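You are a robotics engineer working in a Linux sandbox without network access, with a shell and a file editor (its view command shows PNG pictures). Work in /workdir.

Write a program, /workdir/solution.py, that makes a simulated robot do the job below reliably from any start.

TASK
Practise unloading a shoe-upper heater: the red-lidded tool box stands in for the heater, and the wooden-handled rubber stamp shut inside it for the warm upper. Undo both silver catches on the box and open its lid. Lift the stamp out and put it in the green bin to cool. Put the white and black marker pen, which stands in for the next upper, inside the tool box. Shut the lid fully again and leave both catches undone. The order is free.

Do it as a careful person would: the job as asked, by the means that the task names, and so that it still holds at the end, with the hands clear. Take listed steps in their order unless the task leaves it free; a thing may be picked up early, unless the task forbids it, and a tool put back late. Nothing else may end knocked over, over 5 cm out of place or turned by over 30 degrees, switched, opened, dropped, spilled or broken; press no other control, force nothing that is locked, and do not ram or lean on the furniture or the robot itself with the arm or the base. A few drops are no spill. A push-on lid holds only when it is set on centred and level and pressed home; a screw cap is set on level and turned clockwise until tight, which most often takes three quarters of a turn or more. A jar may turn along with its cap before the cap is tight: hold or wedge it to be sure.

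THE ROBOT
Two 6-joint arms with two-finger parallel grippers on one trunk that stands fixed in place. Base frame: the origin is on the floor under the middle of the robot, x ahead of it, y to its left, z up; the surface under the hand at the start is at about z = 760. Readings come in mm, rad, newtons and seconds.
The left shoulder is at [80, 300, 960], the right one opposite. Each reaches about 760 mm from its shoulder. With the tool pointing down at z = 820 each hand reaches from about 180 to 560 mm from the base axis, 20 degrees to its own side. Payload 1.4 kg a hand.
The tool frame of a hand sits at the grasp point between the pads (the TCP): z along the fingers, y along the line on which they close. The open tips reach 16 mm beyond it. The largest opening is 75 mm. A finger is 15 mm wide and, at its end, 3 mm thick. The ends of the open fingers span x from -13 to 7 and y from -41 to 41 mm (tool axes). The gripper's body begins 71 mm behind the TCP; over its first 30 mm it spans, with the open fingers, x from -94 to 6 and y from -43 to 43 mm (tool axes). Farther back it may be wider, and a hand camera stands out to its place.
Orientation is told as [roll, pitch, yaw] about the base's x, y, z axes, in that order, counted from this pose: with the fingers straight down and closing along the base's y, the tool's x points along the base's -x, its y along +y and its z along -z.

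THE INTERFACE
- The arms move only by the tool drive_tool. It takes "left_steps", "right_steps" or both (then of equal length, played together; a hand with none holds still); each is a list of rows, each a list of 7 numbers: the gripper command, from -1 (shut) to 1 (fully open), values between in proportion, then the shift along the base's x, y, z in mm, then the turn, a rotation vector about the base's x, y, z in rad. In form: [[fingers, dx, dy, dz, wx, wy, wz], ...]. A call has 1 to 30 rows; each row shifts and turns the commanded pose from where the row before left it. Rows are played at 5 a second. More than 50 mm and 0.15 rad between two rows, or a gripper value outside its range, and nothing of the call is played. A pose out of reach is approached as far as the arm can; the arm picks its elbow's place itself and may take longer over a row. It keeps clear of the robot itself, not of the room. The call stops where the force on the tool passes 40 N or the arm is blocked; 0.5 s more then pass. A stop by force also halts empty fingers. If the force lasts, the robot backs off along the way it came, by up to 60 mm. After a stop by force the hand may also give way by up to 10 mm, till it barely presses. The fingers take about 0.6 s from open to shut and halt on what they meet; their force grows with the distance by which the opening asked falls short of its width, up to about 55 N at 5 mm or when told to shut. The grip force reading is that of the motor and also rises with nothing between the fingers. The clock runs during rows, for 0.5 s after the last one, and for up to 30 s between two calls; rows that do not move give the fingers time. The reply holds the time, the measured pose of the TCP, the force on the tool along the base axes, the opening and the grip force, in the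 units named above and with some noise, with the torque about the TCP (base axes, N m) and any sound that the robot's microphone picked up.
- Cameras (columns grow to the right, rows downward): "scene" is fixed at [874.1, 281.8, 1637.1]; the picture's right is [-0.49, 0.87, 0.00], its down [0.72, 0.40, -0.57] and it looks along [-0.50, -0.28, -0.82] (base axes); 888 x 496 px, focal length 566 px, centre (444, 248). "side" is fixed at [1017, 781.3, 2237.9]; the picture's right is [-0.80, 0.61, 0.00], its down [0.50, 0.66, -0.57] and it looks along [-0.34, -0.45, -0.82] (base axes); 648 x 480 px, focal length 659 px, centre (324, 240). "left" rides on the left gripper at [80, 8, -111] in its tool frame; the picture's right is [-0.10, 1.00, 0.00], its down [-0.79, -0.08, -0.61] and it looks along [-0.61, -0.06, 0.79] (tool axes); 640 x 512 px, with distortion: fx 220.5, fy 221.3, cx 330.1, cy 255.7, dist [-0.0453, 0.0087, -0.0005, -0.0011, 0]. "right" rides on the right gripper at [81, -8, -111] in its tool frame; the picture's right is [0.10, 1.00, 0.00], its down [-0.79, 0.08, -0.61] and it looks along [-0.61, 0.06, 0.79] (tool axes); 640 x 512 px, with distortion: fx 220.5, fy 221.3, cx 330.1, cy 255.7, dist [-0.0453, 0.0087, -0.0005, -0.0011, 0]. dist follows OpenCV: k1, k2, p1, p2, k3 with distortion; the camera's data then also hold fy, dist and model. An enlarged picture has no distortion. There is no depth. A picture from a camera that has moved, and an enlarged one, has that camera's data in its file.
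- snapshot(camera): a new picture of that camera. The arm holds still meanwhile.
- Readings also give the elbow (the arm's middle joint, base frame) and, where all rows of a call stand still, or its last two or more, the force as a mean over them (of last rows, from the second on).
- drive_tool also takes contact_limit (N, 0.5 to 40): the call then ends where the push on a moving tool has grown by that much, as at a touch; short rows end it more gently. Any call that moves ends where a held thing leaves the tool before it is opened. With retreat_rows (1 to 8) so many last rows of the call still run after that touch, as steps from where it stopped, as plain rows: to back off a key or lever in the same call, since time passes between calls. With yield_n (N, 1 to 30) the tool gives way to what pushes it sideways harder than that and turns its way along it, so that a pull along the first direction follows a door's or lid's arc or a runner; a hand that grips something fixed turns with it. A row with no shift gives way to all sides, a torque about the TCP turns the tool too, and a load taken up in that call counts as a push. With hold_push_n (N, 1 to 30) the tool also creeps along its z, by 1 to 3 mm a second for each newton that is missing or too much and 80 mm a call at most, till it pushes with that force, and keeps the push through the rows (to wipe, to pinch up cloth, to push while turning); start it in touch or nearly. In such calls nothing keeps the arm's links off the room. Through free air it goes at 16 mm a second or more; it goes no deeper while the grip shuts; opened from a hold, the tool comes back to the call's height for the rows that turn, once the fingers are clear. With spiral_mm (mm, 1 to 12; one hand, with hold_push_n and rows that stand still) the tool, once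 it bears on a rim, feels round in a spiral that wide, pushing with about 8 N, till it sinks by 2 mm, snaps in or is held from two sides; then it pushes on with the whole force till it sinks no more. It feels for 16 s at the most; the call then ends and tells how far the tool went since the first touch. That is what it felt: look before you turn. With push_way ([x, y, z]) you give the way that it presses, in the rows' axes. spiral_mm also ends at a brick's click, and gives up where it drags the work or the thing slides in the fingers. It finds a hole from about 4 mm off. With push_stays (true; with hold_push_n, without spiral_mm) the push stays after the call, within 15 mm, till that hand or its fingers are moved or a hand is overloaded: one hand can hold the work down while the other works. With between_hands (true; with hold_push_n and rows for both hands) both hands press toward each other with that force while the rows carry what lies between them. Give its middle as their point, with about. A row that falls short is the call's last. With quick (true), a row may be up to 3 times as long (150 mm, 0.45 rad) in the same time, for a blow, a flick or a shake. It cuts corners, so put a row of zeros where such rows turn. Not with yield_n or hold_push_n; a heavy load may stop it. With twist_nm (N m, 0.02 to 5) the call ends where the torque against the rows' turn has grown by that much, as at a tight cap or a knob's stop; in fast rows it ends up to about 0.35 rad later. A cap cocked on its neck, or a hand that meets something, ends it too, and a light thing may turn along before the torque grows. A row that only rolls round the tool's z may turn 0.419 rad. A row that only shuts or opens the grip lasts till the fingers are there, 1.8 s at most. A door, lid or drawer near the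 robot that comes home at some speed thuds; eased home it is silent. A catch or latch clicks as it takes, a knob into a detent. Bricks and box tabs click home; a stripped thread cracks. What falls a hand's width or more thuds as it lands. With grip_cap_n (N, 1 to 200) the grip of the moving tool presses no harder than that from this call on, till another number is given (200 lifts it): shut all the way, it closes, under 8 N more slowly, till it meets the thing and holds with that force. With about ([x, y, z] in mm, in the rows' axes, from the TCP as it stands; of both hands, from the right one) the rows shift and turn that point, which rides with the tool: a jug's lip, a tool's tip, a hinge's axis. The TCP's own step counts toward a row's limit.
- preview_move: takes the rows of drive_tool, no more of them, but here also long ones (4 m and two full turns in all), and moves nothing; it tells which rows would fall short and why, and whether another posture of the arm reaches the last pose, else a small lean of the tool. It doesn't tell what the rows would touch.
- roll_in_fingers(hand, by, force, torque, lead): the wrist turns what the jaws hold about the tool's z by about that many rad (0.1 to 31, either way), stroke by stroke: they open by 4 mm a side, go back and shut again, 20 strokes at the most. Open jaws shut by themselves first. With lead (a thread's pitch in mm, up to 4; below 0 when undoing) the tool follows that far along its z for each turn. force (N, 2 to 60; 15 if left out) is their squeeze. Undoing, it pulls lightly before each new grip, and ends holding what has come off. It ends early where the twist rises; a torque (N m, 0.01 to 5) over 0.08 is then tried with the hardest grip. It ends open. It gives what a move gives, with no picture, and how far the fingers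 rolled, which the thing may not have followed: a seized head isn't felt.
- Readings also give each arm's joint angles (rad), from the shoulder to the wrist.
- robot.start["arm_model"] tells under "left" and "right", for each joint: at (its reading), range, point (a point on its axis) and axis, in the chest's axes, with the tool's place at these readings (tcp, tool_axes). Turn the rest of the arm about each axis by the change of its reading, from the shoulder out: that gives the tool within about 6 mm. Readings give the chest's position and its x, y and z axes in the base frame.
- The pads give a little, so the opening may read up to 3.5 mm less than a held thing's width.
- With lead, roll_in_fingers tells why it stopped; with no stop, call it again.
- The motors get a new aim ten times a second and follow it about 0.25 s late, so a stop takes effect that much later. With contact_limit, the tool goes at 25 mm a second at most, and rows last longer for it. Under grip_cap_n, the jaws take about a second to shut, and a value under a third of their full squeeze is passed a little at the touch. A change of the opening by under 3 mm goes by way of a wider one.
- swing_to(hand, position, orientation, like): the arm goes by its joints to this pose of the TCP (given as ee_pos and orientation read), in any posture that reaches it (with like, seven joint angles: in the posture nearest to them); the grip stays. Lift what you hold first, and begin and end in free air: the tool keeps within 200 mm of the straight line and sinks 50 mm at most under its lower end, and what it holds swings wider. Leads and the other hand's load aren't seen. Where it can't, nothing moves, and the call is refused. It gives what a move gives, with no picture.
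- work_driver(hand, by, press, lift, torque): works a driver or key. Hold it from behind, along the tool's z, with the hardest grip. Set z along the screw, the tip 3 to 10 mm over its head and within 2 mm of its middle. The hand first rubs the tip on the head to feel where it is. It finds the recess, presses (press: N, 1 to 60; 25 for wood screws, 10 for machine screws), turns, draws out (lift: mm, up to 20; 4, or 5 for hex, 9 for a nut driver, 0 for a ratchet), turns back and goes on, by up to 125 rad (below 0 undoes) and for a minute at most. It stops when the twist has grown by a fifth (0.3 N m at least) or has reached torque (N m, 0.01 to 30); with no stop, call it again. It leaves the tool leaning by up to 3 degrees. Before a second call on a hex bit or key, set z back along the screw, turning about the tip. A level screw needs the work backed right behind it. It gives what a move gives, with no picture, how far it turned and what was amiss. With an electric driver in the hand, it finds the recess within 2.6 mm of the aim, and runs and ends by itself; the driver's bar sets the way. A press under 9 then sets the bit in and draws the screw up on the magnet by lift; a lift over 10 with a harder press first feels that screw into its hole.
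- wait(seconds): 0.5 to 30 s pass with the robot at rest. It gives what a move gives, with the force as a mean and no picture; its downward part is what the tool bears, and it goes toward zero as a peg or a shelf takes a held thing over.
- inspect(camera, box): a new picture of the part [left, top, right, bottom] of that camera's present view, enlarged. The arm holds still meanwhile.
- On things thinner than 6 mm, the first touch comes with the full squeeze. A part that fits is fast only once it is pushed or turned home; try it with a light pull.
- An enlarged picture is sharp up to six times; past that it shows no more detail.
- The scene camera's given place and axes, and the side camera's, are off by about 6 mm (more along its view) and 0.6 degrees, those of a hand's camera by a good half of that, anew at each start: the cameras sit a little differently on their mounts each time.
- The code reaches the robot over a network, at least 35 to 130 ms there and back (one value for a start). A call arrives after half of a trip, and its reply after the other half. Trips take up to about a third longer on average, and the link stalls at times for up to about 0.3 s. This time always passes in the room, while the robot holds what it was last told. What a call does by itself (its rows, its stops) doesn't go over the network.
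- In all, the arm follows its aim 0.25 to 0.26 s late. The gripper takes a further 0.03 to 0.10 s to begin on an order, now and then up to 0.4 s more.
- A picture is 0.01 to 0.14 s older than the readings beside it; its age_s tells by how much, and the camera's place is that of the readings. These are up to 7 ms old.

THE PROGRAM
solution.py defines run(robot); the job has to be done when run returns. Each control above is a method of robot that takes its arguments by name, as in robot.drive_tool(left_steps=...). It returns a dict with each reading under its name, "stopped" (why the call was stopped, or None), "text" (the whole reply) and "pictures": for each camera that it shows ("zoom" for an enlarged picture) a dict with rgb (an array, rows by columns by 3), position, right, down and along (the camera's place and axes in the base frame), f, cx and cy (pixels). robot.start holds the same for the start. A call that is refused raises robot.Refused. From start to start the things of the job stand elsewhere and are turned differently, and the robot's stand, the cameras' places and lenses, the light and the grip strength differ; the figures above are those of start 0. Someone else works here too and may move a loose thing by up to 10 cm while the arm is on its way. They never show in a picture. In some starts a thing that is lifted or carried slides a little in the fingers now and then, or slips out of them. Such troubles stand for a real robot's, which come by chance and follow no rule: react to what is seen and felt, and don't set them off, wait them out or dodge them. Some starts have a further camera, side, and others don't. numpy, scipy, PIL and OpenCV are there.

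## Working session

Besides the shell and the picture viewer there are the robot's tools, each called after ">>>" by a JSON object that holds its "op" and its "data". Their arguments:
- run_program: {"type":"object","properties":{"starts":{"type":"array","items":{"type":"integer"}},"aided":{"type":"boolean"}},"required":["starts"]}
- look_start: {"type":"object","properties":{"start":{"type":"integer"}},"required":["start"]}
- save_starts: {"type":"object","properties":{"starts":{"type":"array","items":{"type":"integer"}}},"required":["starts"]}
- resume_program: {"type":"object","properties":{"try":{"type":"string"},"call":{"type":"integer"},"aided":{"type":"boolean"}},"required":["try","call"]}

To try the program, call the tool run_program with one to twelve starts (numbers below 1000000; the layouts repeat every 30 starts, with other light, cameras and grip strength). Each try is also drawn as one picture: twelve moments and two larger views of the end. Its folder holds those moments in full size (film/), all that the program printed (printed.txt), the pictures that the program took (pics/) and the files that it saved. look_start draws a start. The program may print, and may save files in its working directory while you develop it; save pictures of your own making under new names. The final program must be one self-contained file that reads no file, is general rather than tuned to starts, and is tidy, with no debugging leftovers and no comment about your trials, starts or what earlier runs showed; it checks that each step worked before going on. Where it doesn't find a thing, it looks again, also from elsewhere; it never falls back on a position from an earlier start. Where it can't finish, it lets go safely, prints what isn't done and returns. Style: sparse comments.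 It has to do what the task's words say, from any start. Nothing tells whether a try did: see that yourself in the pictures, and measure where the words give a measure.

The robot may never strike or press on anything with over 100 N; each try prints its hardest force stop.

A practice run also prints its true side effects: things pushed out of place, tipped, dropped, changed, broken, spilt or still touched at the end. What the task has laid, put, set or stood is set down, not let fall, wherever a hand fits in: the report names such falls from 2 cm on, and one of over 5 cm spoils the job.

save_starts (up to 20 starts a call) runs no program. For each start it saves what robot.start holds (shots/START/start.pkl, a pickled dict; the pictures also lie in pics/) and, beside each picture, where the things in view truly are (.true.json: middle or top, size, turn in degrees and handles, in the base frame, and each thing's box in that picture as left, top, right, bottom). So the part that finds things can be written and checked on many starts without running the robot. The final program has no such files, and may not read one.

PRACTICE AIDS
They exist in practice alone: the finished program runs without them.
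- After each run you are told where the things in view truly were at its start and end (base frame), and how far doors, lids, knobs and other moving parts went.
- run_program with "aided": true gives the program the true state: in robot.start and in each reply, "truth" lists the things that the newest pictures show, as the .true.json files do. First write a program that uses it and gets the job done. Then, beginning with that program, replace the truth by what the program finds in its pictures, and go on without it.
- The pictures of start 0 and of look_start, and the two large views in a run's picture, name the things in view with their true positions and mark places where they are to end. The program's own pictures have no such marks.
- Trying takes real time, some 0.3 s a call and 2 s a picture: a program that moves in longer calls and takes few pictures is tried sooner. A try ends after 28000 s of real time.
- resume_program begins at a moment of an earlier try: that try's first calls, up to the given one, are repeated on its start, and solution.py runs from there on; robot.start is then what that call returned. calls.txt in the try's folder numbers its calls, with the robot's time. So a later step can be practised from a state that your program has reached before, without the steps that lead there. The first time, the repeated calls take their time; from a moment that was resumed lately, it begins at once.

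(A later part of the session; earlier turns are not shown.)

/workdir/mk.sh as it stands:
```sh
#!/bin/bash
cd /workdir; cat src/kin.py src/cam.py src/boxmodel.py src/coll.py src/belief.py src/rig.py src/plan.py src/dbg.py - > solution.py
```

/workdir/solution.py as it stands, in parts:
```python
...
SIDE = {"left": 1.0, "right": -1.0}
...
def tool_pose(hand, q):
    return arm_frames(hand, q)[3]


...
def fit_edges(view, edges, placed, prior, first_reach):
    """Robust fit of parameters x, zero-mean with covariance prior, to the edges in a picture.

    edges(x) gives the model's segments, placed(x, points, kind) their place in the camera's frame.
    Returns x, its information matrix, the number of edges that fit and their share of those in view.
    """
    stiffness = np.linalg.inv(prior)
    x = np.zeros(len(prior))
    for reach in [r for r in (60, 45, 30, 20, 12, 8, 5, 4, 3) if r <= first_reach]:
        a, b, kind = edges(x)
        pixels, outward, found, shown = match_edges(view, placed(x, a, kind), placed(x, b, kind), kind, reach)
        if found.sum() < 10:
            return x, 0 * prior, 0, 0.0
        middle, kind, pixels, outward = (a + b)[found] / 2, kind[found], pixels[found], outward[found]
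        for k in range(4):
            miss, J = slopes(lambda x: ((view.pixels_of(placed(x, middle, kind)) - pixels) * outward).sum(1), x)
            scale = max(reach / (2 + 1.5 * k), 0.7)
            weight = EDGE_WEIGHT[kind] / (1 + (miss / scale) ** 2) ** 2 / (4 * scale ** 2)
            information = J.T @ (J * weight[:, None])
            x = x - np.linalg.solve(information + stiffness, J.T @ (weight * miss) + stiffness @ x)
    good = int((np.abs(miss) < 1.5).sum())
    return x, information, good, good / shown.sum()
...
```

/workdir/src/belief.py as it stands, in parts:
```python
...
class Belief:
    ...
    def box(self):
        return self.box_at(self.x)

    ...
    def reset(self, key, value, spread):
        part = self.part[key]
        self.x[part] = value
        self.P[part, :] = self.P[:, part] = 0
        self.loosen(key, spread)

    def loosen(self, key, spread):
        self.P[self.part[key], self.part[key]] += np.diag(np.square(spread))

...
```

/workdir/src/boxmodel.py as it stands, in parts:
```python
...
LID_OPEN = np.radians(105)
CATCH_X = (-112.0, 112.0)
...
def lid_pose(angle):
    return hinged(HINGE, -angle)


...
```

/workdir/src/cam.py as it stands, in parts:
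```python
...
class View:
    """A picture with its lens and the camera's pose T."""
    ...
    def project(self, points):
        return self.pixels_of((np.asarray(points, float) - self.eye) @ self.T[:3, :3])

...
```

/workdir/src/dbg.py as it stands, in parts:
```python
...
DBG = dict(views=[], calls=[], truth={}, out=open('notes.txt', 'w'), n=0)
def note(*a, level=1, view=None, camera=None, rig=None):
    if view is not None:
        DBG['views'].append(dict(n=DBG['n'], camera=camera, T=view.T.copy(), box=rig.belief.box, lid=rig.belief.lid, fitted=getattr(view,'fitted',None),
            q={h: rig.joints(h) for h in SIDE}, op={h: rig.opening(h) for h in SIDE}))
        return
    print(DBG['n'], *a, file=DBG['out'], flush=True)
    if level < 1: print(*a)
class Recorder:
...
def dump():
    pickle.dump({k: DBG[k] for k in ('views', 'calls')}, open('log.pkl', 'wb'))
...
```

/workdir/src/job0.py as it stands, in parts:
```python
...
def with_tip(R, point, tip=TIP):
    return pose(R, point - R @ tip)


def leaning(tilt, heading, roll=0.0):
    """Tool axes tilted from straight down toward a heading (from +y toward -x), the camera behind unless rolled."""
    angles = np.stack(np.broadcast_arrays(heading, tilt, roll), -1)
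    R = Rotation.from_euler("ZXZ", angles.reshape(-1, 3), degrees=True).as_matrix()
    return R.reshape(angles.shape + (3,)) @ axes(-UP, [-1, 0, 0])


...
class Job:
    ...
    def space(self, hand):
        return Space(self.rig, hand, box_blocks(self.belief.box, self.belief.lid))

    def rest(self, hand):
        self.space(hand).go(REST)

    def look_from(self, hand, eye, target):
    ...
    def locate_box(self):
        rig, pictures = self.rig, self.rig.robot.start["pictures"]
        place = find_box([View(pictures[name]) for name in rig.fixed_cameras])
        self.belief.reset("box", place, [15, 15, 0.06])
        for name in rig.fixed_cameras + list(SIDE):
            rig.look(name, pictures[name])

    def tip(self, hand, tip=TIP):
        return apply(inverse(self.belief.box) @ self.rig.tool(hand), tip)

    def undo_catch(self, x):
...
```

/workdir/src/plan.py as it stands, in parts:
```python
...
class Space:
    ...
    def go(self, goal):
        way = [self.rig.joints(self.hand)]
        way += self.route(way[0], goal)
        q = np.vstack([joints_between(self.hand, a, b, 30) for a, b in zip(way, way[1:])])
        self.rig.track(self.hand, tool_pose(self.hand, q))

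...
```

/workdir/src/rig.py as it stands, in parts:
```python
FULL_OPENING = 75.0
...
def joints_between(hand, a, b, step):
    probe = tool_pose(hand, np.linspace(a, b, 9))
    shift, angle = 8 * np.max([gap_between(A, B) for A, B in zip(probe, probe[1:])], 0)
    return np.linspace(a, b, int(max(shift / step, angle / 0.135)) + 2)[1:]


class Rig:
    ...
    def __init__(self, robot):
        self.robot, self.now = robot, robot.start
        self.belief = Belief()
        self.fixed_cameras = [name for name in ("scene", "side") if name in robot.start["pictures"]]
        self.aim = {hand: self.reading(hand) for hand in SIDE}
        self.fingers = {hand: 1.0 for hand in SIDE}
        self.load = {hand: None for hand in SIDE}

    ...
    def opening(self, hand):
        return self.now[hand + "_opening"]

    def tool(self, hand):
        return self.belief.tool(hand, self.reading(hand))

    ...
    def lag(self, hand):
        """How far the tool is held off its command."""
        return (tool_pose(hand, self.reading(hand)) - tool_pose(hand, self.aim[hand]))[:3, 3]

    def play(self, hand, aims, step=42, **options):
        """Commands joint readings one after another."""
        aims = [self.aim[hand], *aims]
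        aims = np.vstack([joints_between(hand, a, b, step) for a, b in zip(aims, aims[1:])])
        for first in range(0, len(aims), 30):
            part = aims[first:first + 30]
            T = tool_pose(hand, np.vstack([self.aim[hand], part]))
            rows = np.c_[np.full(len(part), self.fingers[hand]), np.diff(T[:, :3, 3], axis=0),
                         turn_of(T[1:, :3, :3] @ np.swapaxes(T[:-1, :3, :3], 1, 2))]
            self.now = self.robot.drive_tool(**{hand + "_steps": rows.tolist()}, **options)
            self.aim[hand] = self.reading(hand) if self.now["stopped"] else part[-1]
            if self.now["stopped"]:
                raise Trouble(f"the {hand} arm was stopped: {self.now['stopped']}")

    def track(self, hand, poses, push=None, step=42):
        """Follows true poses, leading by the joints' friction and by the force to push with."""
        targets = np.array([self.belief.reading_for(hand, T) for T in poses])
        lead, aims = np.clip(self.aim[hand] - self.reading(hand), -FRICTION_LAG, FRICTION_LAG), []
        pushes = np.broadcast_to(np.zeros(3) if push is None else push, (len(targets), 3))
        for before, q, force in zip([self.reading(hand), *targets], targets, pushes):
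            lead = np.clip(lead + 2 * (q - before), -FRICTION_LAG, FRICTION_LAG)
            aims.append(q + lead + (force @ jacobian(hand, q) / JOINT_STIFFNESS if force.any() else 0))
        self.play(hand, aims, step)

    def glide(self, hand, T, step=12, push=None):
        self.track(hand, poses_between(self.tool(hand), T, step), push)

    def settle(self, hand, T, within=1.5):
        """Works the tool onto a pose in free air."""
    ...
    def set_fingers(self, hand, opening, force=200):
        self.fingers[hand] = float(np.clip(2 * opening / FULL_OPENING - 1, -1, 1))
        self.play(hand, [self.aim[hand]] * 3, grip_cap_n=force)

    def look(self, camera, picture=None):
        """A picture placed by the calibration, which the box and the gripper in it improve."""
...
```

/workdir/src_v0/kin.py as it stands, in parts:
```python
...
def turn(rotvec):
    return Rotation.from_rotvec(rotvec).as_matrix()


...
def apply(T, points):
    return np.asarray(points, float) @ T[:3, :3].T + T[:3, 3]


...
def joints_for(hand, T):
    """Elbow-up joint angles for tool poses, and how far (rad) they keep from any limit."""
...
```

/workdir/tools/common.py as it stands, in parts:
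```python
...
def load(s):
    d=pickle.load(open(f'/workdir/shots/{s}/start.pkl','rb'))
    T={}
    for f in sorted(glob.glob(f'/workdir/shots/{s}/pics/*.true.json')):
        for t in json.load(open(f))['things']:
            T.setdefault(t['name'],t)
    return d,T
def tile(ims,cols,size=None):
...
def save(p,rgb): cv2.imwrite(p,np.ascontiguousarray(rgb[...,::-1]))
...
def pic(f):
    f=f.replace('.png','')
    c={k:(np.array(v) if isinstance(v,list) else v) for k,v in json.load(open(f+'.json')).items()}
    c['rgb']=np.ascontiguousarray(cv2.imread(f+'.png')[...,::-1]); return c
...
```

View /workdir/v/a.png

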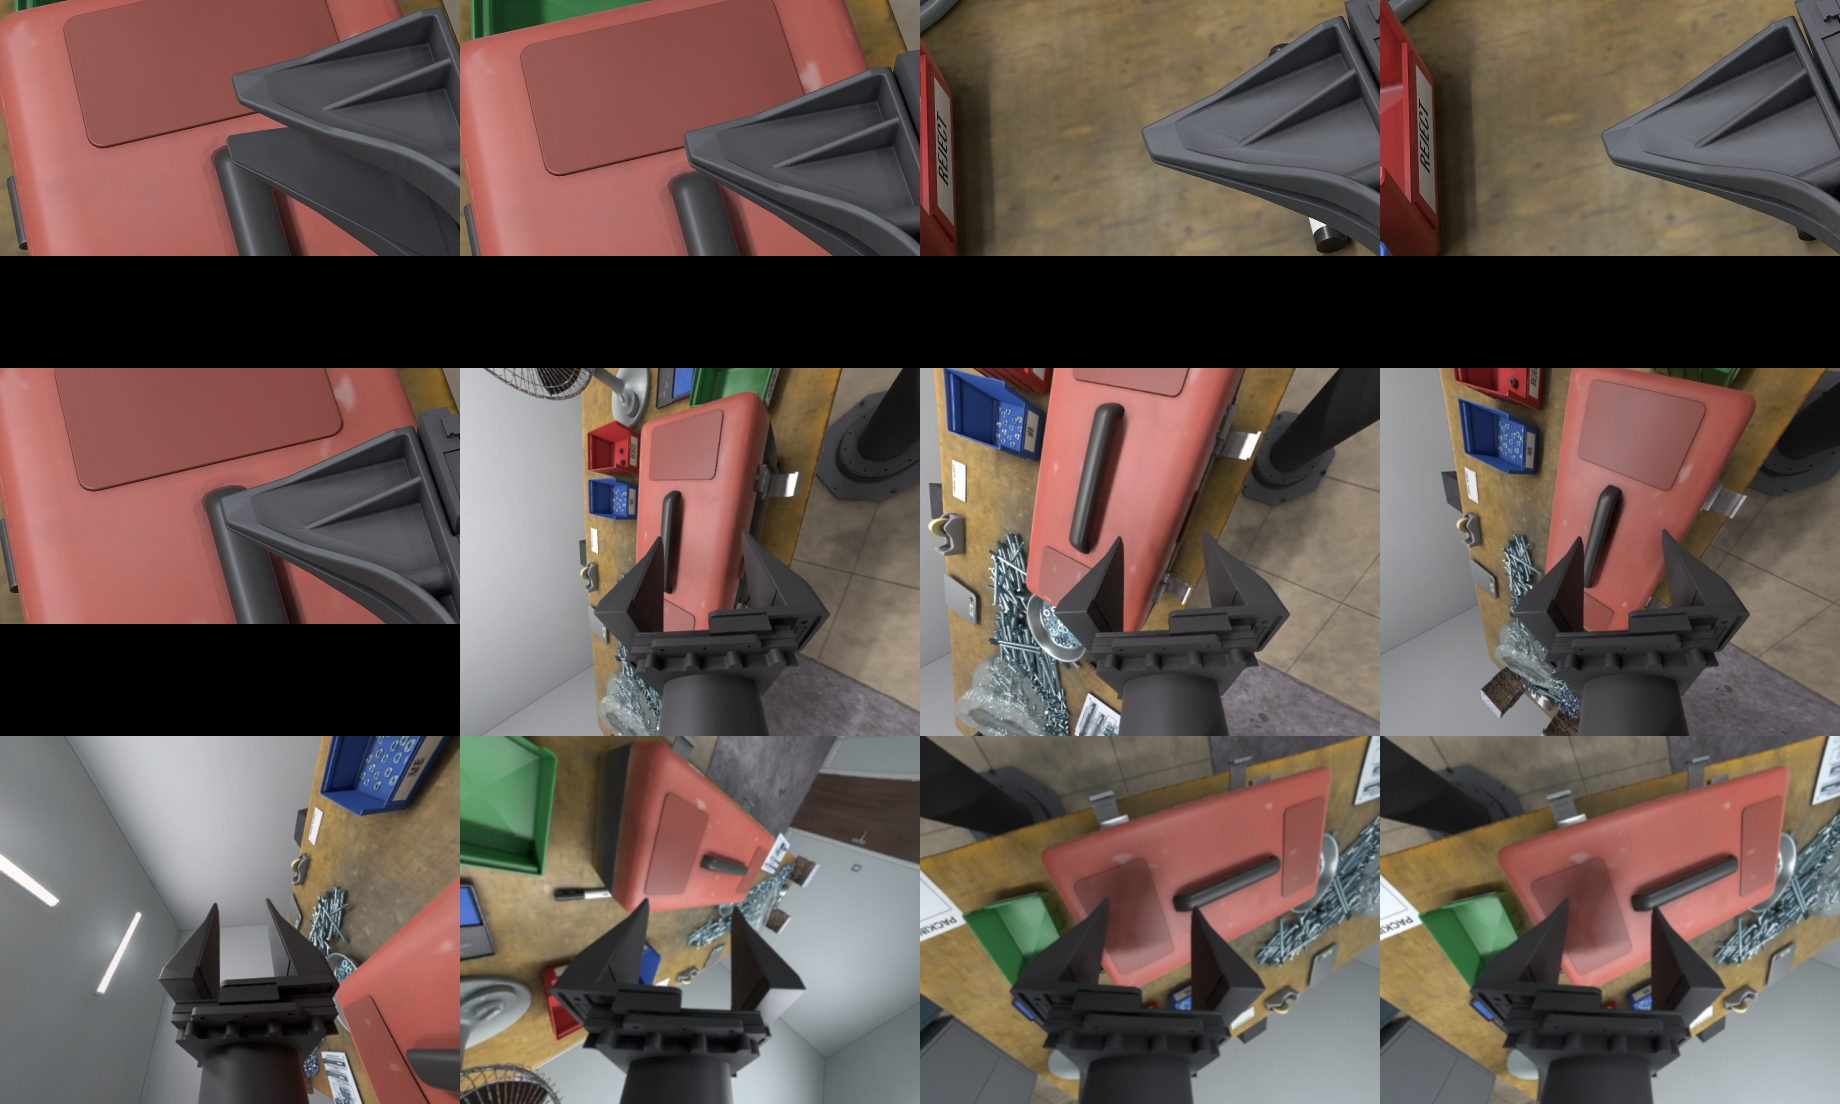

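```bash
cd /workdir && (cat src/job0.py; cat <<'E'
def run(robot):
    j=Job(Recorder(robot)); rig=j.rig; b=j.belief; h='left'
    try:
        j.locate_box()
        j.rest('right')
        for eye in ([-60,-260,380],[200,-260,330]):
            j.look_from(h,apply(b.box,eye),apply(b.box,[0,0,150]))
        for x in CATCH_X[::-1]: j.undo_catch(x)
        rig.set_fingers(h,75)
        low=-np.sign(leaning(90,0,90)[2,1])
        pad=lambda depth=0: np.array([0,low*rig.opening(h)/2,16-depth])
        P=lambda p,t=85,depth=0,hd=0: b.box@with_tip(leaning(t,hd,90),np.array(p,float),pad(depth))
        F=lambda f: b.box[:3,:3]@np.array(f,float)
        L=lambda a,p: apply(lid_pose(np.radians(a)),p)
        edge=lambda a: L(a,[0,-102,123.3])
        weight=lambda a: 3.9*np.sin(np.radians(70-a))
        up=lambda a: F([0,0,weight(a)/np.cos(np.radians(a))])
        def st(tag):
            rig.robot.snapshot(camera='side'); T=DBG['truth']; a=T['tool box lid']['now']
            note('@',tag,'lid',a,'tip',j.tip(h,pad()),'inlid',L(-a,j.tip(h,pad()))[1:],'lag',(rig.lag(h)@b.box[:3,:3])[1:],T['tool box']['centre'][:2])
        for t,push in ((85,1.5),(68,0.7),(68,1.5),(76,1.5),(62,1.2)):
            note('@ ---',t,push)
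            b.loosen('box',[2,2,0.01])
            j.space(h).go(joints_for(h,P([0,-140,150],t))[0]); rig.look(h); rig.look('scene')
            rig.glide(h,P([0,-125,112],t)); rig.look(h); rig.settle(h,P([0,-125,112],t))
            rig.glide(h,P([0,-105,113],t),6)
            rig.track(h,[P([0,-104,115],t)],F([0,push,0])); st('wall')
            rig.track(h,[P([0,-104,120],t),P([0,-104,123],t)],[F([0,push,1.5]),F([0,push,3])]); st('up')
            for a in (4,10,20,30):
                rig.glide(h,P(L(a,[0,-103,123]),min(90,t+(a-4)*1.6)),10,F(turn([-np.radians(a),0,0])@[0,push,weight(a)])); st(a)
            rig.glide(h,P(edge(32),92,18),6,up(32)); st('insert')
            for a,tt,dp in ((12,75,15),(4,68,12),(3,68,5),(3,68,0),(2,68,-4)):
                rig.glide(h,P(edge(a),tt,dp),8,up(a)); st((a,dp))
            rig.glide(h,P(edge(0)-[0,3,4],68,-5),4); st('down')
            rig.glide(h,P(edge(0),68,-40),10)
    finally: dump()
E
) | ./mk.sh
```

```text
(no output)
```

>>> {"op": "run_program", "data": {"starts": [0], "aided": true}}

```text
start 0: the program ran to its end; ended at 176 s after 210 calls; force stops 0; side effects: none; picture: runs/012_start0/film.png
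truly, at the start (base frame, mm): left tool box catch middle [574.0, 220.0, 880.0], turned to 0.1 degrees (shut 0.0, open 80.0); right tool box catch middle [416.0, 62.0, 880.0], turned to 0.1 degrees (shut 0.0, open 80.0); tool box lid middle [575.0, 62.0, 927.0], turned to -0.0 degrees (shut 0.0, open 105.0); rubber stamp middle [541.0, 25.0, 803.0], turned -135.0 degrees; counting bin middle [359.0, -173.0, 795.0], turned -143.0 degrees; marker pen middle [551.0, -180.0, 769.0], turned -131.0 degrees; tool box middle [575.0, 62.0, 821.0], turned -135.0 degrees; ink pad middle [438.0, -368.0, 768.0], turned -135.0 degrees; battery fan speed dial middle [582.0, -469.0, 807.0], turned to 0.0 degrees (shut 0.0, open 120.0); paper packing slip middle [161.0, -210.0, 760.0], its own corners [[173.0, -120.0, 761.0], [72.0, -228.0, 760.0], [148.0, -300.0, 760.0], [249.0, -192.0, 761.0]], 100% lying open; battery fan middle [576.0, -539.0, 959.0], turned 175.0 degrees; battery fan vanes middle [579.0, -497.0, 1025.0], turned to 0.0 degrees (shut 0.0, open 180.0); reject bin middle [732.0, -414.0, 805.0], turned -135.0 degrees; rusty small nut middle [728.0, -438.0, 769.0], turned -90.0 degrees; small washer middle [778.0, -273.0, 765.0], turned -106.0 degrees; small washer middle [788.0, -302.0, 765.0], turned -113.0 degrees
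truly, at the end (base frame, mm): left tool box catch middle [567.0, 228.0, 854.0], turned to 79.8 degrees (shut 0.0, open 80.0); right tool box catch middle [408.0, 69.0, 854.0], turned to 80.0 degrees (shut 0.0, open 80.0); tool box lid middle [576.0, 60.0, 927.0], turned to -0.0 degrees (shut 0.0, open 105.0); counting bin middle [359.0, -173.0, 795.0], turned -143.0 degrees; marker pen middle [551.0, -180.0, 769.0], turned -131.0 degrees; tool box middle [576.0, 60.0, 821.0], turned -135.0 degrees; battery fan vanes middle [579.0, -497.0, 1025.0], turned to 0.0 degrees (shut 0.0, open 180.0); ink pad middle [438.0, -368.0, 768.0], turned -135.0 degrees; battery fan middle [576.0, -539.0, 959.0], turned 175.0 degrees; battery fan speed dial middle [582.0, -469.0, 807.0], turned to 0.0 degrees (shut 0.0, open 120.0); paper packing slip middle [161.0, -210.0, 760.0], its own corners [[173.0, -120.0, 761.0], [72.0, -228.0, 760.0], [148.0, -300.0, 760.0], [249.0, -192.0, 761.0]], 100% lying open
truly, parts that move: left tool box catch turns from 0 (shut) to 80 (open) degrees: 0.1 at the start, 0 to 79.8 on the way, 79.8 at the end; right tool box catch turns from 0 (shut) to 80 (open) degrees: 0.1 at the start, -0 to 80 on the way, 80 at the end; tool box lid turns from 0 (shut) to 105 (open) degrees: -0 at the start, -0 to 35.4 on the way, -0 at the end; battery fan speed dial turns from 0 (shut) to 120 (open) degrees: 0 at the start, 0 to 0 on the way, 0 at the end; battery fan vanes turns from 0 (shut) to 180 (open) degrees: 0 at the start, 0 to 0 on the way, 0 at the end
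```

```bash
cd /workdir/tools; grep -E '@|heard|stopped' ../runs/012_start0/notes.txt | cut -d' ' -f3-
```

```text
--- 85 1.5
wall lid -0.0 tip [   0.4 -105.   114.3] inlid [-105.   114.3] lag [-4.5 -1.7] [575.0, 61.0]
up lid -0.0 tip [   0.8 -104.5  119.8] inlid [-104.5  119.8] lag [ -5.7 -26.4] [575.0, 61.0]
4 lid 3.3 tip [  -0.1 -101.4  138.6] inlid [-101.9  126.6] lag [ -4.9 -26.2] [576.0, 60.0]
10 lid 10.1 tip [  0.  -97.8 162.1] inlid [-101.3  125.8] lag [  0.6 -13. ] [576.0, 60.0]
20 lid 18.3 tip [ -0.5 -89.2 191.5] inlid [-100.5  126.8] lag [ -2.5 -23.7] [576.0, 60.0]
30 lid 27.1 tip [  0.3 -74.5 219.5] inlid [-98.1 126.8] lag [ -1.7 -23.5] [576.0, 60.0]
insert lid 35.1 tip [ -1.1 -53.  244.3] inlid [-93.3 131. ] lag [ -2.9 -12.3] [576.0, 60.0]
(12, 15) lid 13.2 tip [ -1.3 -81.  169.2] inlid [-86.4 125.3] lag [ -3.2 -20.4] [576.0, 60.0]
(4, 12) lid 5.9 tip [  0.1 -85.7 140.8] inlid [-86.4 121. ] lag [ -4.8 -15.5] [576.0, 60.0]
(3, 5) lid 3.9 tip [  0.4 -93.  135.3] inlid [-93.3 121.7] lag [ -0.5 -21.8] [576.0, 60.0]
(3, 0) lid 4.2 tip [  0.7 -97.4 138.2] inlid [-97.9 123.3] lag [ -0.2 -20.4] [576.0, 60.0]
(2, -4) lid 3.5 tip [   0.5 -100.9  137.6] inlid [-101.4  124.9] lag [  0.1 -18.7] [576.0, 60.0]
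down lid -0.0 tip [   0.6 -109.1  120.8] inlid [-109.1  120.8] lag [2.6 4.4] [576.0, 60.0]
--- 68 0.7
wall lid -0.0 tip [   0.1 -103.9  114.5] inlid [-103.9  114.5] lag [-1.4 -2.1] [576.0, 60.0]
up lid -0.0 tip [   1.6 -103.3  122.7] inlid [-103.3  122.7] lag [ -6.5 -27.8] [576.0, 60.0]
4 lid 2.7 tip [   0.8 -102.8  136.3] inlid [-103.1  126.4] lag [ -9.3 -32.1] [576.0, 60.0]
10 lid 10.8 tip [ -0.2 -98.3 164.5] inlid [-102.3  125.5] lag [ -1.9 -13.3] [576.0, 60.0]
20 lid 19.9 tip [ -0.1 -89.8 194.8] inlid [-102.2  123.9] lag [  0.5 -12.3] [576.0, 60.0]
30 lid 27.7 tip [ -0.1 -74.  222.2] inlid [-99.  127.3] lag [ -0.9 -23.9] [576.0, 60.0]
insert lid 35.1 tip [ -1.  -52.  243.8] inlid [-92.2 131.2] lag [ -1.9 -12.9] [576.0, 60.0]
(12, 15) lid 12.9 tip [ -1.6 -80.4 167.2] inlid [-85.3 124.5] lag [ -1.6 -21.9] [576.0, 60.0]
(4, 12) lid 6.6 tip [  0.1 -85.  143.3] inlid [-85.9 121.2] lag [ -4.2 -13.1] [576.0, 60.0]
(3, 5) lid 4.4 tip [  0.9 -92.1 137.2] inlid [-92.5 122. ] lag [  0.4 -19.9] [576.0, 60.0]
(3, 0) lid 4.3 tip [  0.8 -96.6 138.9] inlid [-97.2 123.7] lag [  0.4 -19.7] [576.0, 60.0]
(2, -4) lid 3.0 tip [   1.7 -102.4  135.1] inlid [-102.7  124.2] lag [ -1.2 -21.3] [576.0, 60.0]
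thud
down lid -0.0 tip [   1.1 -109.4  120.8] inlid [-109.4  120.8] lag [2.3 4.6] [576.0, 60.0]
--- 68 1.5
wall lid -0.0 tip [  -0.1 -103.8  113.8] inlid [-103.8  113.8] lag [-4.  -9.1] [576.0, 60.0]
up lid -0.0 tip [   0.4 -103.8  121.8] inlid [-103.8  121.8] lag [ -8.6 -29.9] [576.0, 60.0]
4 lid 3.2 tip [   1.  -102.5  136.8] inlid [-102.9  125.1] lag [ -9.6 -33.7] [576.0, 60.0]
10 lid 10.8 tip [ -0.9 -98.4 163.1] inlid [-102.1  124.1] lag [ -2.6 -14.8] [576.0, 60.0]
20 lid 19.6 tip [ -0.  -89.5 193.9] inlid [-101.6  124.2] lag [  0.3 -11.7] [576.0, 60.0]
30 lid 27.0 tip [  0.2 -73.3 219.2] inlid [-97.  127.4] lag [ -0.5 -23.7] [576.0, 60.0]
insert lid 34.9 tip [ -0.5 -52.  244. ] inlid [-92.2 132. ] lag [ -1.8 -12.7] [576.0, 60.0]
(12, 15) lid 13.7 tip [ -0.2 -80.9 169.6] inlid [-86.3 124.1] lag [ -2.8 -19.9] [576.0, 60.0]
(4, 12) lid 6.6 tip [  0.3 -86.  142. ] inlid [-86.8 119.8] lag [ -5.4 -14.5] [576.0, 60.0]
(3, 5) lid 4.6 tip [ -0.4 -92.2 137.5] inlid [-92.6 121.6] lag [ -0.  -19.5] [576.0, 60.0]
(3, 0) lid 4.7 tip [  0.3 -96.7 139.2] inlid [-97.2 122.5] lag [  0.5 -19.6] [576.0, 60.0]
(2, -4) lid 3.5 tip [   0.5 -101.3  136.4] inlid [-101.7  123.8] lag [ -0.3 -19.9] [576.0, 60.0]
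thud
down lid -0.0 tip [   1.5 -109.   120. ] inlid [-109.  120.] lag [2.6 3.7] [576.0, 60.0]
--- 76 1.5
wall lid -0.0 tip [  -0.4 -104.1  114.8] inlid [-104.1  114.8] lag [-4.4 -7.1] [576.0, 60.0]
up lid -0.0 tip [  -0.9 -104.1  120.8] inlid [-104.1  120.8] lag [ -7.8 -28.4] [576.0, 60.0]
4 lid 2.8 tip [  -0.7 -103.1  136. ] inlid [-103.4  125.8] lag [ -8.5 -32. ] [576.0, 60.0]
10 lid 9.7 tip [ -1.2 -98.2 160. ] inlid [-101.4  125. ] lag [ -0.1 -15.7] [576.0, 60.0]
20 lid 18.0 tip [ -0.6 -89.2 189.7] inlid [-99.9 126.2] lag [ -1.6 -27.5] [576.0, 60.0]
30 lid 26.5 tip [ -0.4 -75.  217.3] inlid [-97.6 126.7] lag [ -1.7 -25.9] [576.0, 60.0]
insert lid 34.8 tip [ -0.6 -52.4 242.3] inlid [-91.6 130.7] lag [ -2.3 -14.5] [576.0, 60.0]
(12, 15) lid 13.0 tip [ -2.3 -80.9 168.6] inlid [-86.2 125.4] lag [ -3.1 -22.3] [576.0, 60.0]
(4, 12) lid 6.6 tip [  0.2 -85.5 142.1] inlid [-86.3 120. ] lag [ -4.9 -14.4] [576.0, 60.0]
(3, 5) lid 4.6 tip [ -0.5 -92.1 137. ] inlid [-92.5 121. ] lag [  0.1 -20.3] [576.0, 60.0]
(3, 0) lid 4.5 tip [  0.2 -97.4 138.4] inlid [-97.9 122.4] lag [ -0.2 -20.4] [576.0, 60.0]
(2, -4) lid 3.5 tip [   0.7 -101.4  136.6] inlid [-101.7  123.9] lag [ -0.3 -19.9] [576.0, 60.0]
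thud
down lid -0.0 tip [   1.8 -109.3  120.8] inlid [-109.3  120.8] lag [2.4 4.4] [576.0, 60.0]
--- 62 1.2
wall lid -0.0 tip [  -0.8 -104.2  115.2] inlid [-104.2  115.2] lag [-4.  -2.4] [576.0, 60.0]
up lid -0.0 tip [  -0.5 -104.   123. ] inlid [-104.  123.] lag [-10.5 -28.7] [576.0, 60.0]
4 lid 3.5 tip [  -0.2 -103.1  137.5] inlid [-103.5  124.7] lag [-11.6 -33.9] [576.0, 60.0]
10 lid 9.6 tip [  -0.1 -100.3  159.9] inlid [-103.4  125. ] lag [ -5.  -26.3] [576.0, 60.0]
20 lid 19.4 tip [ -0.6 -90.9 193.5] inlid [-102.8  124.2] lag [ -1.  -13.2] [576.0, 60.0]
30 lid 27.3 tip [  0.4 -74.2 220.7] inlid [-98.5 127.3] lag [ -1.2 -23.7] [576.0, 60.0]
insert lid 35.4 tip [ -1.2 -52.3 244.8] inlid [-93.  130.7] lag [ -2.2 -12. ] [576.0, 60.0]
(12, 15) lid 13.2 tip [ -2.6 -80.5 168.5] inlid [-85.7 124.7] lag [ -1.5 -19.7] [576.0, 60.0]
(4, 12) lid 7.3 tip [ -0.4 -85.4 143.9] inlid [-86.3 119.4] lag [ -4.8 -12.7] [576.0, 60.0]
(3, 5) lid 4.7 tip [ -0.5 -93.2 137.4] inlid [-93.6 121.1] lag [ -0.9 -19.9] [576.0, 60.0]
(3, 0) lid 5.1 tip [ -0.1 -97.1 141.4] inlid [-97.9 123.3] lag [ -0.2 -17.3] [576.0, 60.0]
(2, -4) lid 3.8 tip [   0.3 -102.2  138. ] inlid [-102.7  124.2] lag [ -1.3 -17.6] [576.0, 60.0]
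thud
down lid -0.0 tip [  -1.7 -109.4  120.5] inlid [-109.4  120.5] lag [2.2 4.6] [576.0, 60.0]
```

```bash
cd /workdir && (cat src/job0.py; cat <<'E'
def run(robot):
    j=Job(Recorder(robot)); rig=j.rig; b=j.belief; h='left'
    try:
        j.locate_box()
        j.rest('right')
        for eye in ([-60,-260,380],[200,-260,330]):
            j.look_from(h,apply(b.box,eye),apply(b.box,[0,0,150]))
        for x in CATCH_X[::-1]: j.undo_catch(x)
        rig.set_fingers(h,75)
        low=-np.sign(leaning(90,0,90)[2,1])
        pad=lambda depth=0: np.array([0,low*rig.opening(h)/2,16-depth])
        P=lambda p,t=85,depth=0,hd=0: b.box@with_tip(leaning(t,hd,90),np.array(p,float),pad(depth))
        F=lambda f: b.box[:3,:3]@np.array(f,float)
        L=lambda a,p: apply(lid_pose(np.radians(a)),p)
        edge=lambda a: L(a,[0,-102,123.3])
        weight=lambda a: 3.4*np.sin(np.radians(70-a))
        up=lambda a: F([0,0,weight(a)/np.cos(np.radians(a))])
        def st(tag):
            rig.robot.snapshot(camera='side'); T=DBG['truth']; a=T['tool box lid']['now']
            note('@',tag,'lid',a,'tip',j.tip(h,pad()),'inlid',L(-a,j.tip(h,pad()))[1:],'lag',(rig.lag(h)@b.box[:3,:3])[1:],rig.opening(h),rig.now[h+'_grasp_force'],T['tool box']['centre'][:2])
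        def zoom():
            v=View(robot.start['pictures']['scene']); p=v.project(apply(rig.tool(h),pad())); rig.robot.inspect(camera='scene',box=[int(p[0]-74),int(p[1]-41),int(p[0]+74),int(p[1]+41)])
        t,push=72,1.3
        j.space(h).go(joints_for(h,P([0,-140,150],t))[0]); rig.look(h); rig.look('scene')
        rig.glide(h,P([0,-125,112],t)); rig.look(h); rig.settle(h,P([0,-125,112],t))
        rig.glide(h,P([0,-105,113],t),6)
        rig.track(h,[P([0,-104,115],t)],F([0,push,0]))
        rig.track(h,[P([0,-104,120],t),P([0,-104,123],t)],[F([0,push,1.5]),F([0,push,3])])
        for a in (4,10,20,30):
            rig.glide(h,P(L(a,[0,-103,123]),min(90,t+(a-4)*1.6)),10,F(turn([-np.radians(a),0,0])@[0,push,weight(a)]))
        rig.glide(h,P(edge(32),92,25),6,up(32)); st('insert')
        rig.set_fingers(h,40); st('narrow')
        rig.glide(h,P(edge(55),92,25),10,up(55)); st(55); zoom()
        rig.set_fingers(h,0,8); st('pinch'); zoom()
        for a in (65,75,85,95,103):
            rig.glide(h,P(edge(a),92,20,(a-55)/4),10,F(turn([-np.radians(a),0,0])@[0,0,weight(a)])); st(a)
        zoom()
        rig.set_fingers(h,50); st('let go')
        b.reset('lid',LID_OPEN,[0.02])
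        rig.glide(h,P(edge(105)-[0,0,20],92,-50,12),20); rig.set_fingers(h,75); rig.look(h)
        for eye in ([50,-200,400],[-30,-80,330],[130,-60,330]):
            j.look_from(h,apply(b.box,eye),apply(b.box,[50,0,80]))
        j.rest(h); rig.look('scene'); rig.look('side')
        for eye in ([300,-50,400],[180,0,350],[100,-30,300]):
            j.look_from('right',apply(b.box,eye),apply(b.box,[50,0,80]))
        j.rest('right')
        note('lid',np.degrees(b.lid))
        rig.set_fingers(h,45)
        G=lambda depth: b.box@with_tip(leaning(90,12,90),edge(105)+[0,0,3],np.array([0,0,16-depth]))
        j.space(h).go(joints_for(h,G(-40))[0]); rig.look(h); rig.glide(h,G(20)); st('in'); rig.set_fingers(h,0,8); st('pinch'); zoom()
        for a in (95,85,75,65,55):
            rig.glide(h,P(edge(a),92,20,(a-55)/4),10,F(turn([-np.radians(a),0,0])@[0,0,weight(a)])); st(a)
        zoom()
        rig.set_fingers(h,36); st('loose')
        rig.glide(h,P(edge(42),90,22),10,up(42)); st(42)
        rig.set_fingers(h,75); st('wide')
        for a,t,dp,k in ((25,85,18,1),(12,78,15,1),(3,75,12,.8),(1.2,75,9,.5),(1,75,4,.5),(1,75,0,.5),(1,75,-4,.5),(0,75,-6,.3)):
            rig.glide(h,P(edge(a),t,dp),8,up(a)*k); st((a,dp))
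        rig.glide(h,P(edge(0)-[0,3,4],75,-6),4); st('down')
        rig.glide(h,P(edge(0),75,-40),10); st('out')
    finally: dump()
E
) | ./mk.sh
```

```text
(no output)
```

>>> {"op": "run_program", "data": {"starts": [0], "aided": true}}

```text
start 0: the program crashed; ended at 73 s after 57 calls; force stops 0; side effects: tool box lid is still touched; picture: runs/013_start0/film.png
truly, at the start (base frame, mm): left tool box catch middle [574.0, 220.0, 880.0], turned to 0.1 degrees (shut 0.0, open 80.0); right tool box catch middle [416.0, 62.0, 880.0], turned to 0.1 degrees (shut 0.0, open 80.0); tool box lid middle [575.0, 62.0, 927.0], turned to -0.0 degrees (shut 0.0, open 105.0); rubber stamp middle [541.0, 25.0, 803.0], turned -135.0 degrees; counting bin middle [359.0, -173.0, 795.0], turned -143.0 degrees; marker pen middle [551.0, -180.0, 769.0], turned -131.0 degrees; tool box middle [575.0, 62.0, 821.0], turned -135.0 degrees; ink pad middle [438.0, -368.0, 768.0], turned -135.0 degrees; battery fan speed dial middle [582.0, -469.0, 807.0], turned to 0.0 degrees (shut 0.0, open 120.0); paper packing slip middle [161.0, -210.0, 760.0], its own corners [[173.0, -120.0, 761.0], [72.0, -228.0, 760.0], [148.0, -300.0, 760.0], [249.0, -192.0, 761.0]], 100% lying open; battery fan middle [576.0, -539.0, 959.0], turned 175.0 degrees; battery fan vanes middle [579.0, -497.0, 1025.0], turned to 0.0 degrees (shut 0.0, open 180.0); reject bin middle [732.0, -414.0, 805.0], turned -135.0 degrees; rusty small nut middle [728.0, -438.0, 769.0], turned -90.0 degrees; small washer middle [778.0, -273.0, 765.0], turned -106.0 degrees; small washer middle [788.0, -302.0, 765.0], turned -113.0 degrees
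truly, at the end (base frame, mm): left tool box catch middle [561.0, 233.0, 854.0], turned to 80.0 degrees (shut 0.0, open 80.0); right tool box catch middle [403.0, 74.0, 854.0], turned to 80.0 degrees (shut 0.0, open 80.0); tool box lid middle [637.0, -1.0, 1000.0], turned to 61.3 degrees (shut 0.0, open 105.0); rubber stamp middle [537.0, 28.0, 803.0], turned -135.0 degrees; counting bin middle [359.0, -173.0, 795.0], turned -143.0 degrees; marker pen middle [551.0, -180.0, 769.0], turned -131.0 degrees; tool box middle [571.0, 65.0, 821.0], turned -135.0 degrees; battery fan vanes middle [579.0, -497.0, 1025.0], turned to 0.0 degrees (shut 0.0, open 180.0); ink pad middle [438.0, -368.0, 768.0], turned -135.0 degrees; battery fan middle [576.0, -539.0, 959.0], turned 175.0 degrees; battery fan speed dial middle [582.0, -469.0, 807.0], turned to 0.0 degrees (shut 0.0, open 120.0); paper packing slip middle [161.0, -210.0, 760.0], its own corners [[173.0, -120.0, 761.0], [72.0, -228.0, 760.0], [148.0, -300.0, 760.0], [249.0, -192.0, 761.0]], 100% lying open
truly, parts that move: left tool box catch turns from 0 (shut) to 80 (open) degrees: 0.1 at the start, -0 to 80 on the way, 80 at the end; right tool box catch turns from 0 (shut) to 80 (open) degrees: 0.1 at the start, 0 to 80 on the way, 80 at the end; tool box lid turns from 0 (shut) to 105 (open) degrees: -0 at the start, -0 to 61.3 on the way, 61.3 at the end; battery fan speed dial turns from 0 (shut) to 120 (open) degrees: 0 at the start, 0 to 0 on the way, 0 at the end; battery fan vanes turns from 0 (shut) to 180 (open) degrees: 0 at the start, 0 to 0 on the way, 0 at the end
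Traceback (most recent call last):
  File "solution.py", line 918, in run
    rig.glide(h,P(edge(a),92,20,(a-55)/4),10,F(turn([-np.radians(a),0,0])@[0,0,weight(a)])); st(a)
    ~~~~~~~~~^^^^^^^^^^^^^^^^^^^^^^^^^^^^^^^^^^^^^^^^^^^^^^^^^^^^^^^^^^^^^^^^^^^^^^^^^^^^^^
  File "solution.py", line 649, in glide
    self.track(hand, poses_between(self.tool(hand), T, step), push)
    ~~~~~~~~~~^^^^^^^^^^^^^^^^^^^^^^^^^^^^^^^^^^^^^^^^^^^^^^^^^^^^^
  File "solution.py", line 646, in track
    self.play(hand, aims, step)
    ~~~~~~~~~^^^^^^^^^^^^^^^^^^
  File "solution.py", line 636, in play
    raise Trouble(f"the {hand} arm was stopped: {self.now['stopped']}")
<run_path>.Trouble: the left arm was stopped: stopped in row 3 (left hand): the held thing left the tool; the commanded pose is now the measured one
```

```bash
cd /workdir/tools; tail -n +21 ../runs/013_start0/notes.txt; python - <<'E'
from common import *
d='/workdir/runs/013_start0/pics/'
fs=sorted(glob.glob(d+'*zoom.png'))[:5]+sorted(glob.glob(d+'*left.png'))[-4:]+sorted(glob.glob(d+'*right.png'))[-3:]
save('/workdir/v/a.png',tile([pic(f)['rgb'] for f in fs],4,(460,368)))
E
```

```text
48 @ insert lid 33.5 tip [ -1.  -45.9 240.8] inlid [-85.1 137.6] lag [ -2.4 -13.5] 74.8 0.5 [575.0, 61.0]
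50 @ narrow lid 35.9 tip [ -1.8 -44.9 247.7] inlid [-88.8 135.7] lag [  0.1 -23.4] 40.4 2.1 [573.0, 63.0]
52 @ 55 lid 55.5 tip [ -1.7   9.4 296.9] inlid [-91.1 142.3] lag [ -3.3 -10.3] 40.0 0.8 [573.0, 63.0]
55 @ pinch lid 56.8 tip [ -1.9  12.  301. ] inlid [-93.5 142.3] lag [  0.  -17.4] 17.0 5.3 [571.0, 65.0]
57 stopped stopped in row 3 (left hand): the held thing left the tool; the commanded pose is now the measured one
```

View /workdir/v/a.png

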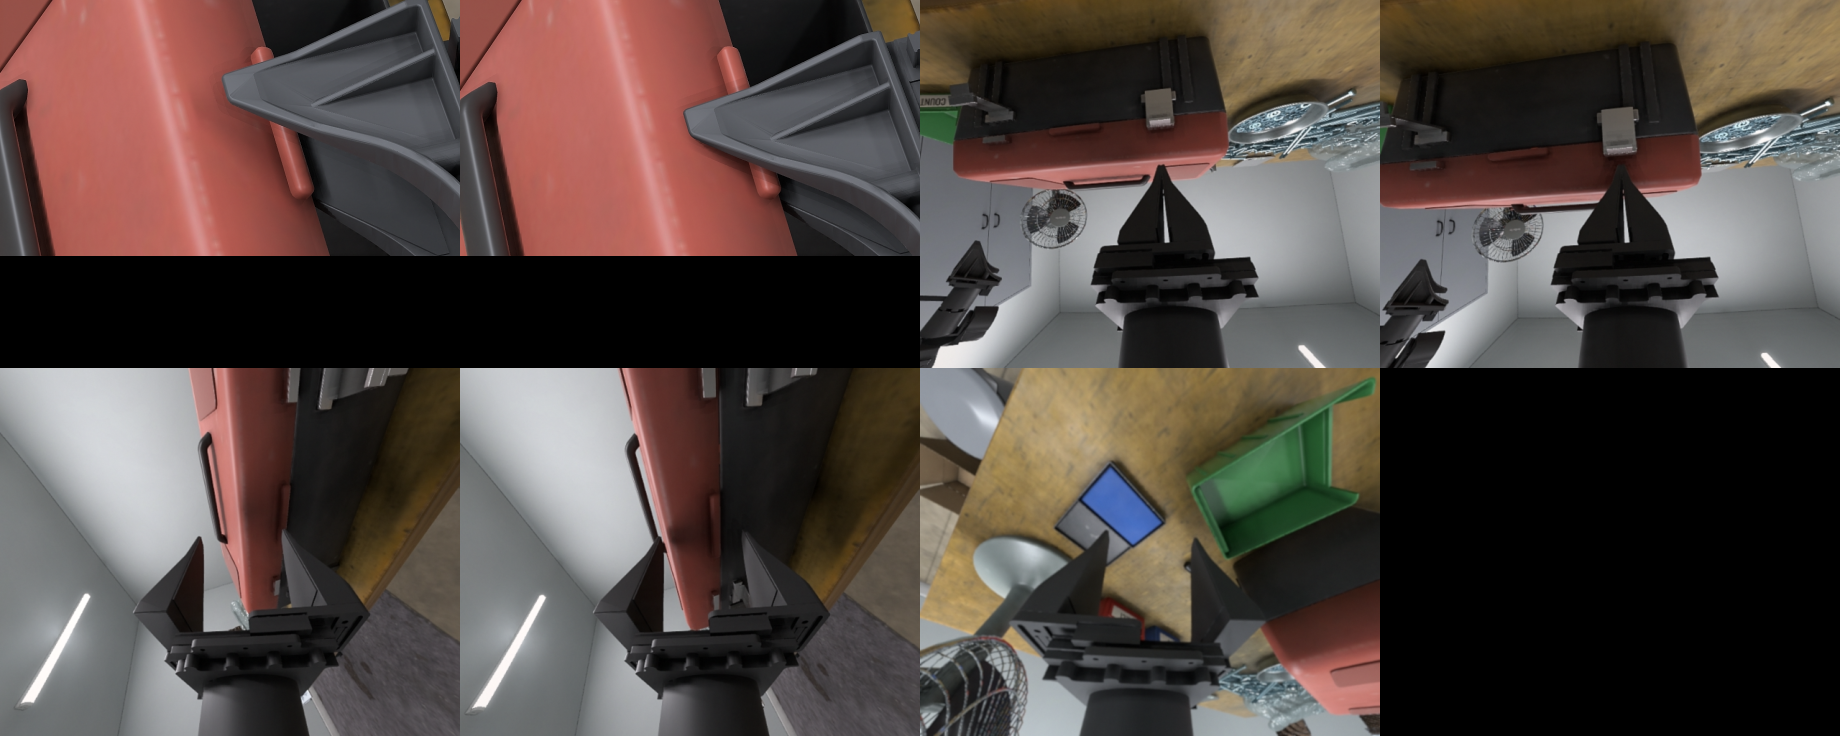

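```bash
cd /workdir; python - <<'E'
import pickle
L=pickle.load(open('/workdir/runs/013_start0/log.pkl','rb'))
for n,kw,o in L['calls'][-4:]:
    if n=='drive_tool': print(o['time_s'],o['left_opening'],o['left_grasp_force'],len(kw['left_steps']))
s=open('/workdir/src/rig.py').read()
s=s.replace('''    def play(self, hand, aims, step=42, **options):
        """Commands joint readings one after another."""
        aims = [self.aim[hand], *aims]
        aims = np.vstack([joints_between(hand, a, b, step) for a, b in zip(aims, aims[1:])])
        for first in range(0, len(aims), 30):
            part = aims[first:first + 30]
            T = tool_pose(hand, np.vstack([self.aim[hand], part]))
            rows = np.c_[np.full(len(part), self.fingers[hand]), np.diff(T[:, :3, 3], axis=0),
''','''    def play(self, hand, aims, opening=None, **options):
        """Commands joint readings one after another, the fingers going evenly to a new opening."""
        aims = [self.aim[hand], *aims]
        aims = np.vstack([joints_between(hand, a, b, 42) for a, b in zip(aims, aims[1:])])
        opening = self.asked[hand] if opening is None else opening
        fingers = np.linspace(self.asked[hand], opening, len(aims)) * 2 / FULL_OPENING - 1
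        self.asked[hand] = opening
        for first in range(0, len(aims), 30):
            part = aims[first:first + 30]
            T = tool_pose(hand, np.vstack([self.aim[hand], part]))
            rows = np.c_[np.clip(fingers[first:first + 30], -1, 1), np.diff(T[:, :3, 3], axis=0),
''')
s=s.replace("self.fingers = {hand: 1.0 for hand in SIDE}","self.asked = {hand: FULL_OPENING for hand in SIDE}")
s=s.replace("def track(self, hand, poses, push=None, step=42):","def track(self, hand, poses, push=None, opening=None):").replace("self.play(hand, aims, step)","self.play(hand, aims, opening)")
s=s.replace("def glide(self, hand, T, step=12, push=None):","def glide(self, hand, T, step=12, push=None, opening=None):").replace("T, step), push)","T, step), push, opening)")
s=s.replace("self.fingers[hand] = float(np.clip(2 * opening / FULL_OPENING - 1, -1, 1))","self.asked[hand] = opening")
open('/workdir/src/rig.py','w').write(s)
s=open('/workdir/solution.py').read()
s=s[s.index('def run(robot)'):]
s=s.replace("pad=lambda depth=0: np.array([0,low*rig.opening(h)/2,16-depth])","pad=lambda depth=0,op=None: np.array([0,low*(op or rig.opening(h))/2,16-depth])")
s=s.replace("hd=0: b.box@with_tip(leaning(t,hd,90),np.array(p,float),pad(depth))","hd=0,op=None: b.box@with_tip(leaning(t,hd,90),np.array(p,float),pad(depth,op))")
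s=s.replace("""        rig.set_fingers(h,40); st('narrow')
        rig.glide(h,P(edge(55),92,25),10,up(55)); st(55); zoom()""","""        rig.glide(h,P(edge(45),92,25,0,50),10,up(45),50); st(45)
        rig.glide(h,P(edge(58),92,25,0,25),10,up(58),25); st(58); zoom()""")
s=s.replace("""            rig.glide(h,P(edge(a),92,20,(a-55)/4),10,F(turn([-np.radians(a),0,0])@[0,0,weight(a)])); st(a)""","""            for k in range(4):
                try: rig.glide(h,P(edge(a),92,22,(a-55)/4),10,F(turn([-np.radians(a),0,0])@[0,0,weight(a)])); st(a); break
                except Trouble: st('again')""")
s=s.replace("""        rig.set_fingers(h,36); st('loose')
        rig.glide(h,P(edge(42),90,22),10,up(42)); st(42)
        rig.set_fingers(h,75); st('wide')""","""        rig.glide(h,P(edge(50),92,22),10,up(50)); st(50)
        rig.set_fingers(h,30); st('loose')
        rig.glide(h,P(edge(30),90,22,0,75),10,up(30),75); st(30)""")
open('/tmp/run.py','w').write(s)
E
cat src/job0.py /tmp/run.py | ./mk.sh
```

```text
71.9 17.0 5.3 3
73.2 14.3 5.5 3
```

>>> {"op": "run_program", "data": {"starts": [0], "aided": true}}

```text
start 0: the program ran to its end; ended at 151 s after 144 calls; force stops 0; side effects: none; picture: runs/014_start0/film.png
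truly, at the start (base frame, mm): left tool box catch middle [574.0, 220.0, 880.0], turned to 0.1 degrees (shut 0.0, open 80.0); right tool box catch middle [416.0, 62.0, 880.0], turned to 0.1 degrees (shut 0.0, open 80.0); tool box lid middle [575.0, 62.0, 927.0], turned to -0.0 degrees (shut 0.0, open 105.0); rubber stamp middle [541.0, 25.0, 803.0], turned -135.0 degrees; counting bin middle [359.0, -173.0, 795.0], turned -143.0 degrees; marker pen middle [551.0, -180.0, 769.0], turned -131.0 degrees; tool box middle [575.0, 62.0, 821.0], turned -135.0 degrees; ink pad middle [438.0, -368.0, 768.0], turned -135.0 degrees; battery fan speed dial middle [582.0, -469.0, 807.0], turned to 0.0 degrees (shut 0.0, open 120.0); paper packing slip middle [161.0, -210.0, 760.0], its own corners [[173.0, -120.0, 761.0], [72.0, -228.0, 760.0], [148.0, -300.0, 760.0], [249.0, -192.0, 761.0]], 100% lying open; battery fan middle [576.0, -539.0, 959.0], turned 175.0 degrees; battery fan vanes middle [579.0, -497.0, 1025.0], turned to 0.0 degrees (shut 0.0, open 180.0); reject bin middle [732.0, -414.0, 805.0], turned -135.0 degrees; rusty small nut middle [728.0, -438.0, 769.0], turned -90.0 degrees; small washer middle [778.0, -273.0, 765.0], turned -106.0 degrees; small washer middle [788.0, -302.0, 765.0], turned -113.0 degrees
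truly, at the end (base frame, mm): left tool box catch middle [558.0, 234.0, 854.0], turned to 80.0 degrees (shut 0.0, open 80.0); right tool box catch middle [402.0, 73.0, 854.0], turned to 80.0 degrees (shut 0.0, open 80.0); tool box lid middle [697.0, -57.0, 978.0], turned to 105.0 degrees (shut 0.0, open 105.0); rubber stamp middle [537.0, 29.0, 803.0], turned -134.0 degrees; counting bin middle [359.0, -173.0, 795.0], turned -143.0 degrees; marker pen middle [551.0, -180.0, 769.0], turned -131.0 degrees; tool box middle [570.0, 66.0, 821.0], turned -134.0 degrees; battery fan vanes middle [579.0, -497.0, 1025.0], turned to 0.0 degrees (shut 0.0, open 180.0); ink pad middle [438.0, -368.0, 768.0], turned -135.0 degrees; battery fan middle [576.0, -539.0, 959.0], turned 175.0 degrees; battery fan speed dial middle [582.0, -469.0, 807.0], turned to 0.0 degrees (shut 0.0, open 120.0); paper packing slip middle [161.0, -210.0, 760.0], its own corners [[173.0, -120.0, 761.0], [72.0, -228.0, 760.0], [148.0, -300.0, 760.0], [249.0, -192.0, 761.0]], 100% lying open
truly, parts that move: left tool box catch turns from 0 (shut) to 80 (open) degrees: 0.1 at the start, 0 to 80 on the way, 80 at the end; right tool box catch turns from 0 (shut) to 80 (open) degrees: 0.1 at the start, 0 to 80 on the way, 80 at the end; tool box lid turns from 0 (shut) to 105 (open) degrees: -0 at the start, -0 to 105 on the way, 105 at the end; battery fan speed dial turns from 0 (shut) to 120 (open) degrees: 0 at the start, 0 to 0 on the way, 0 at the end; battery fan vanes turns from 0 (shut) to 180 (open) degrees: 0 at the start, 0 to 0 on the way, 0 at the end
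```

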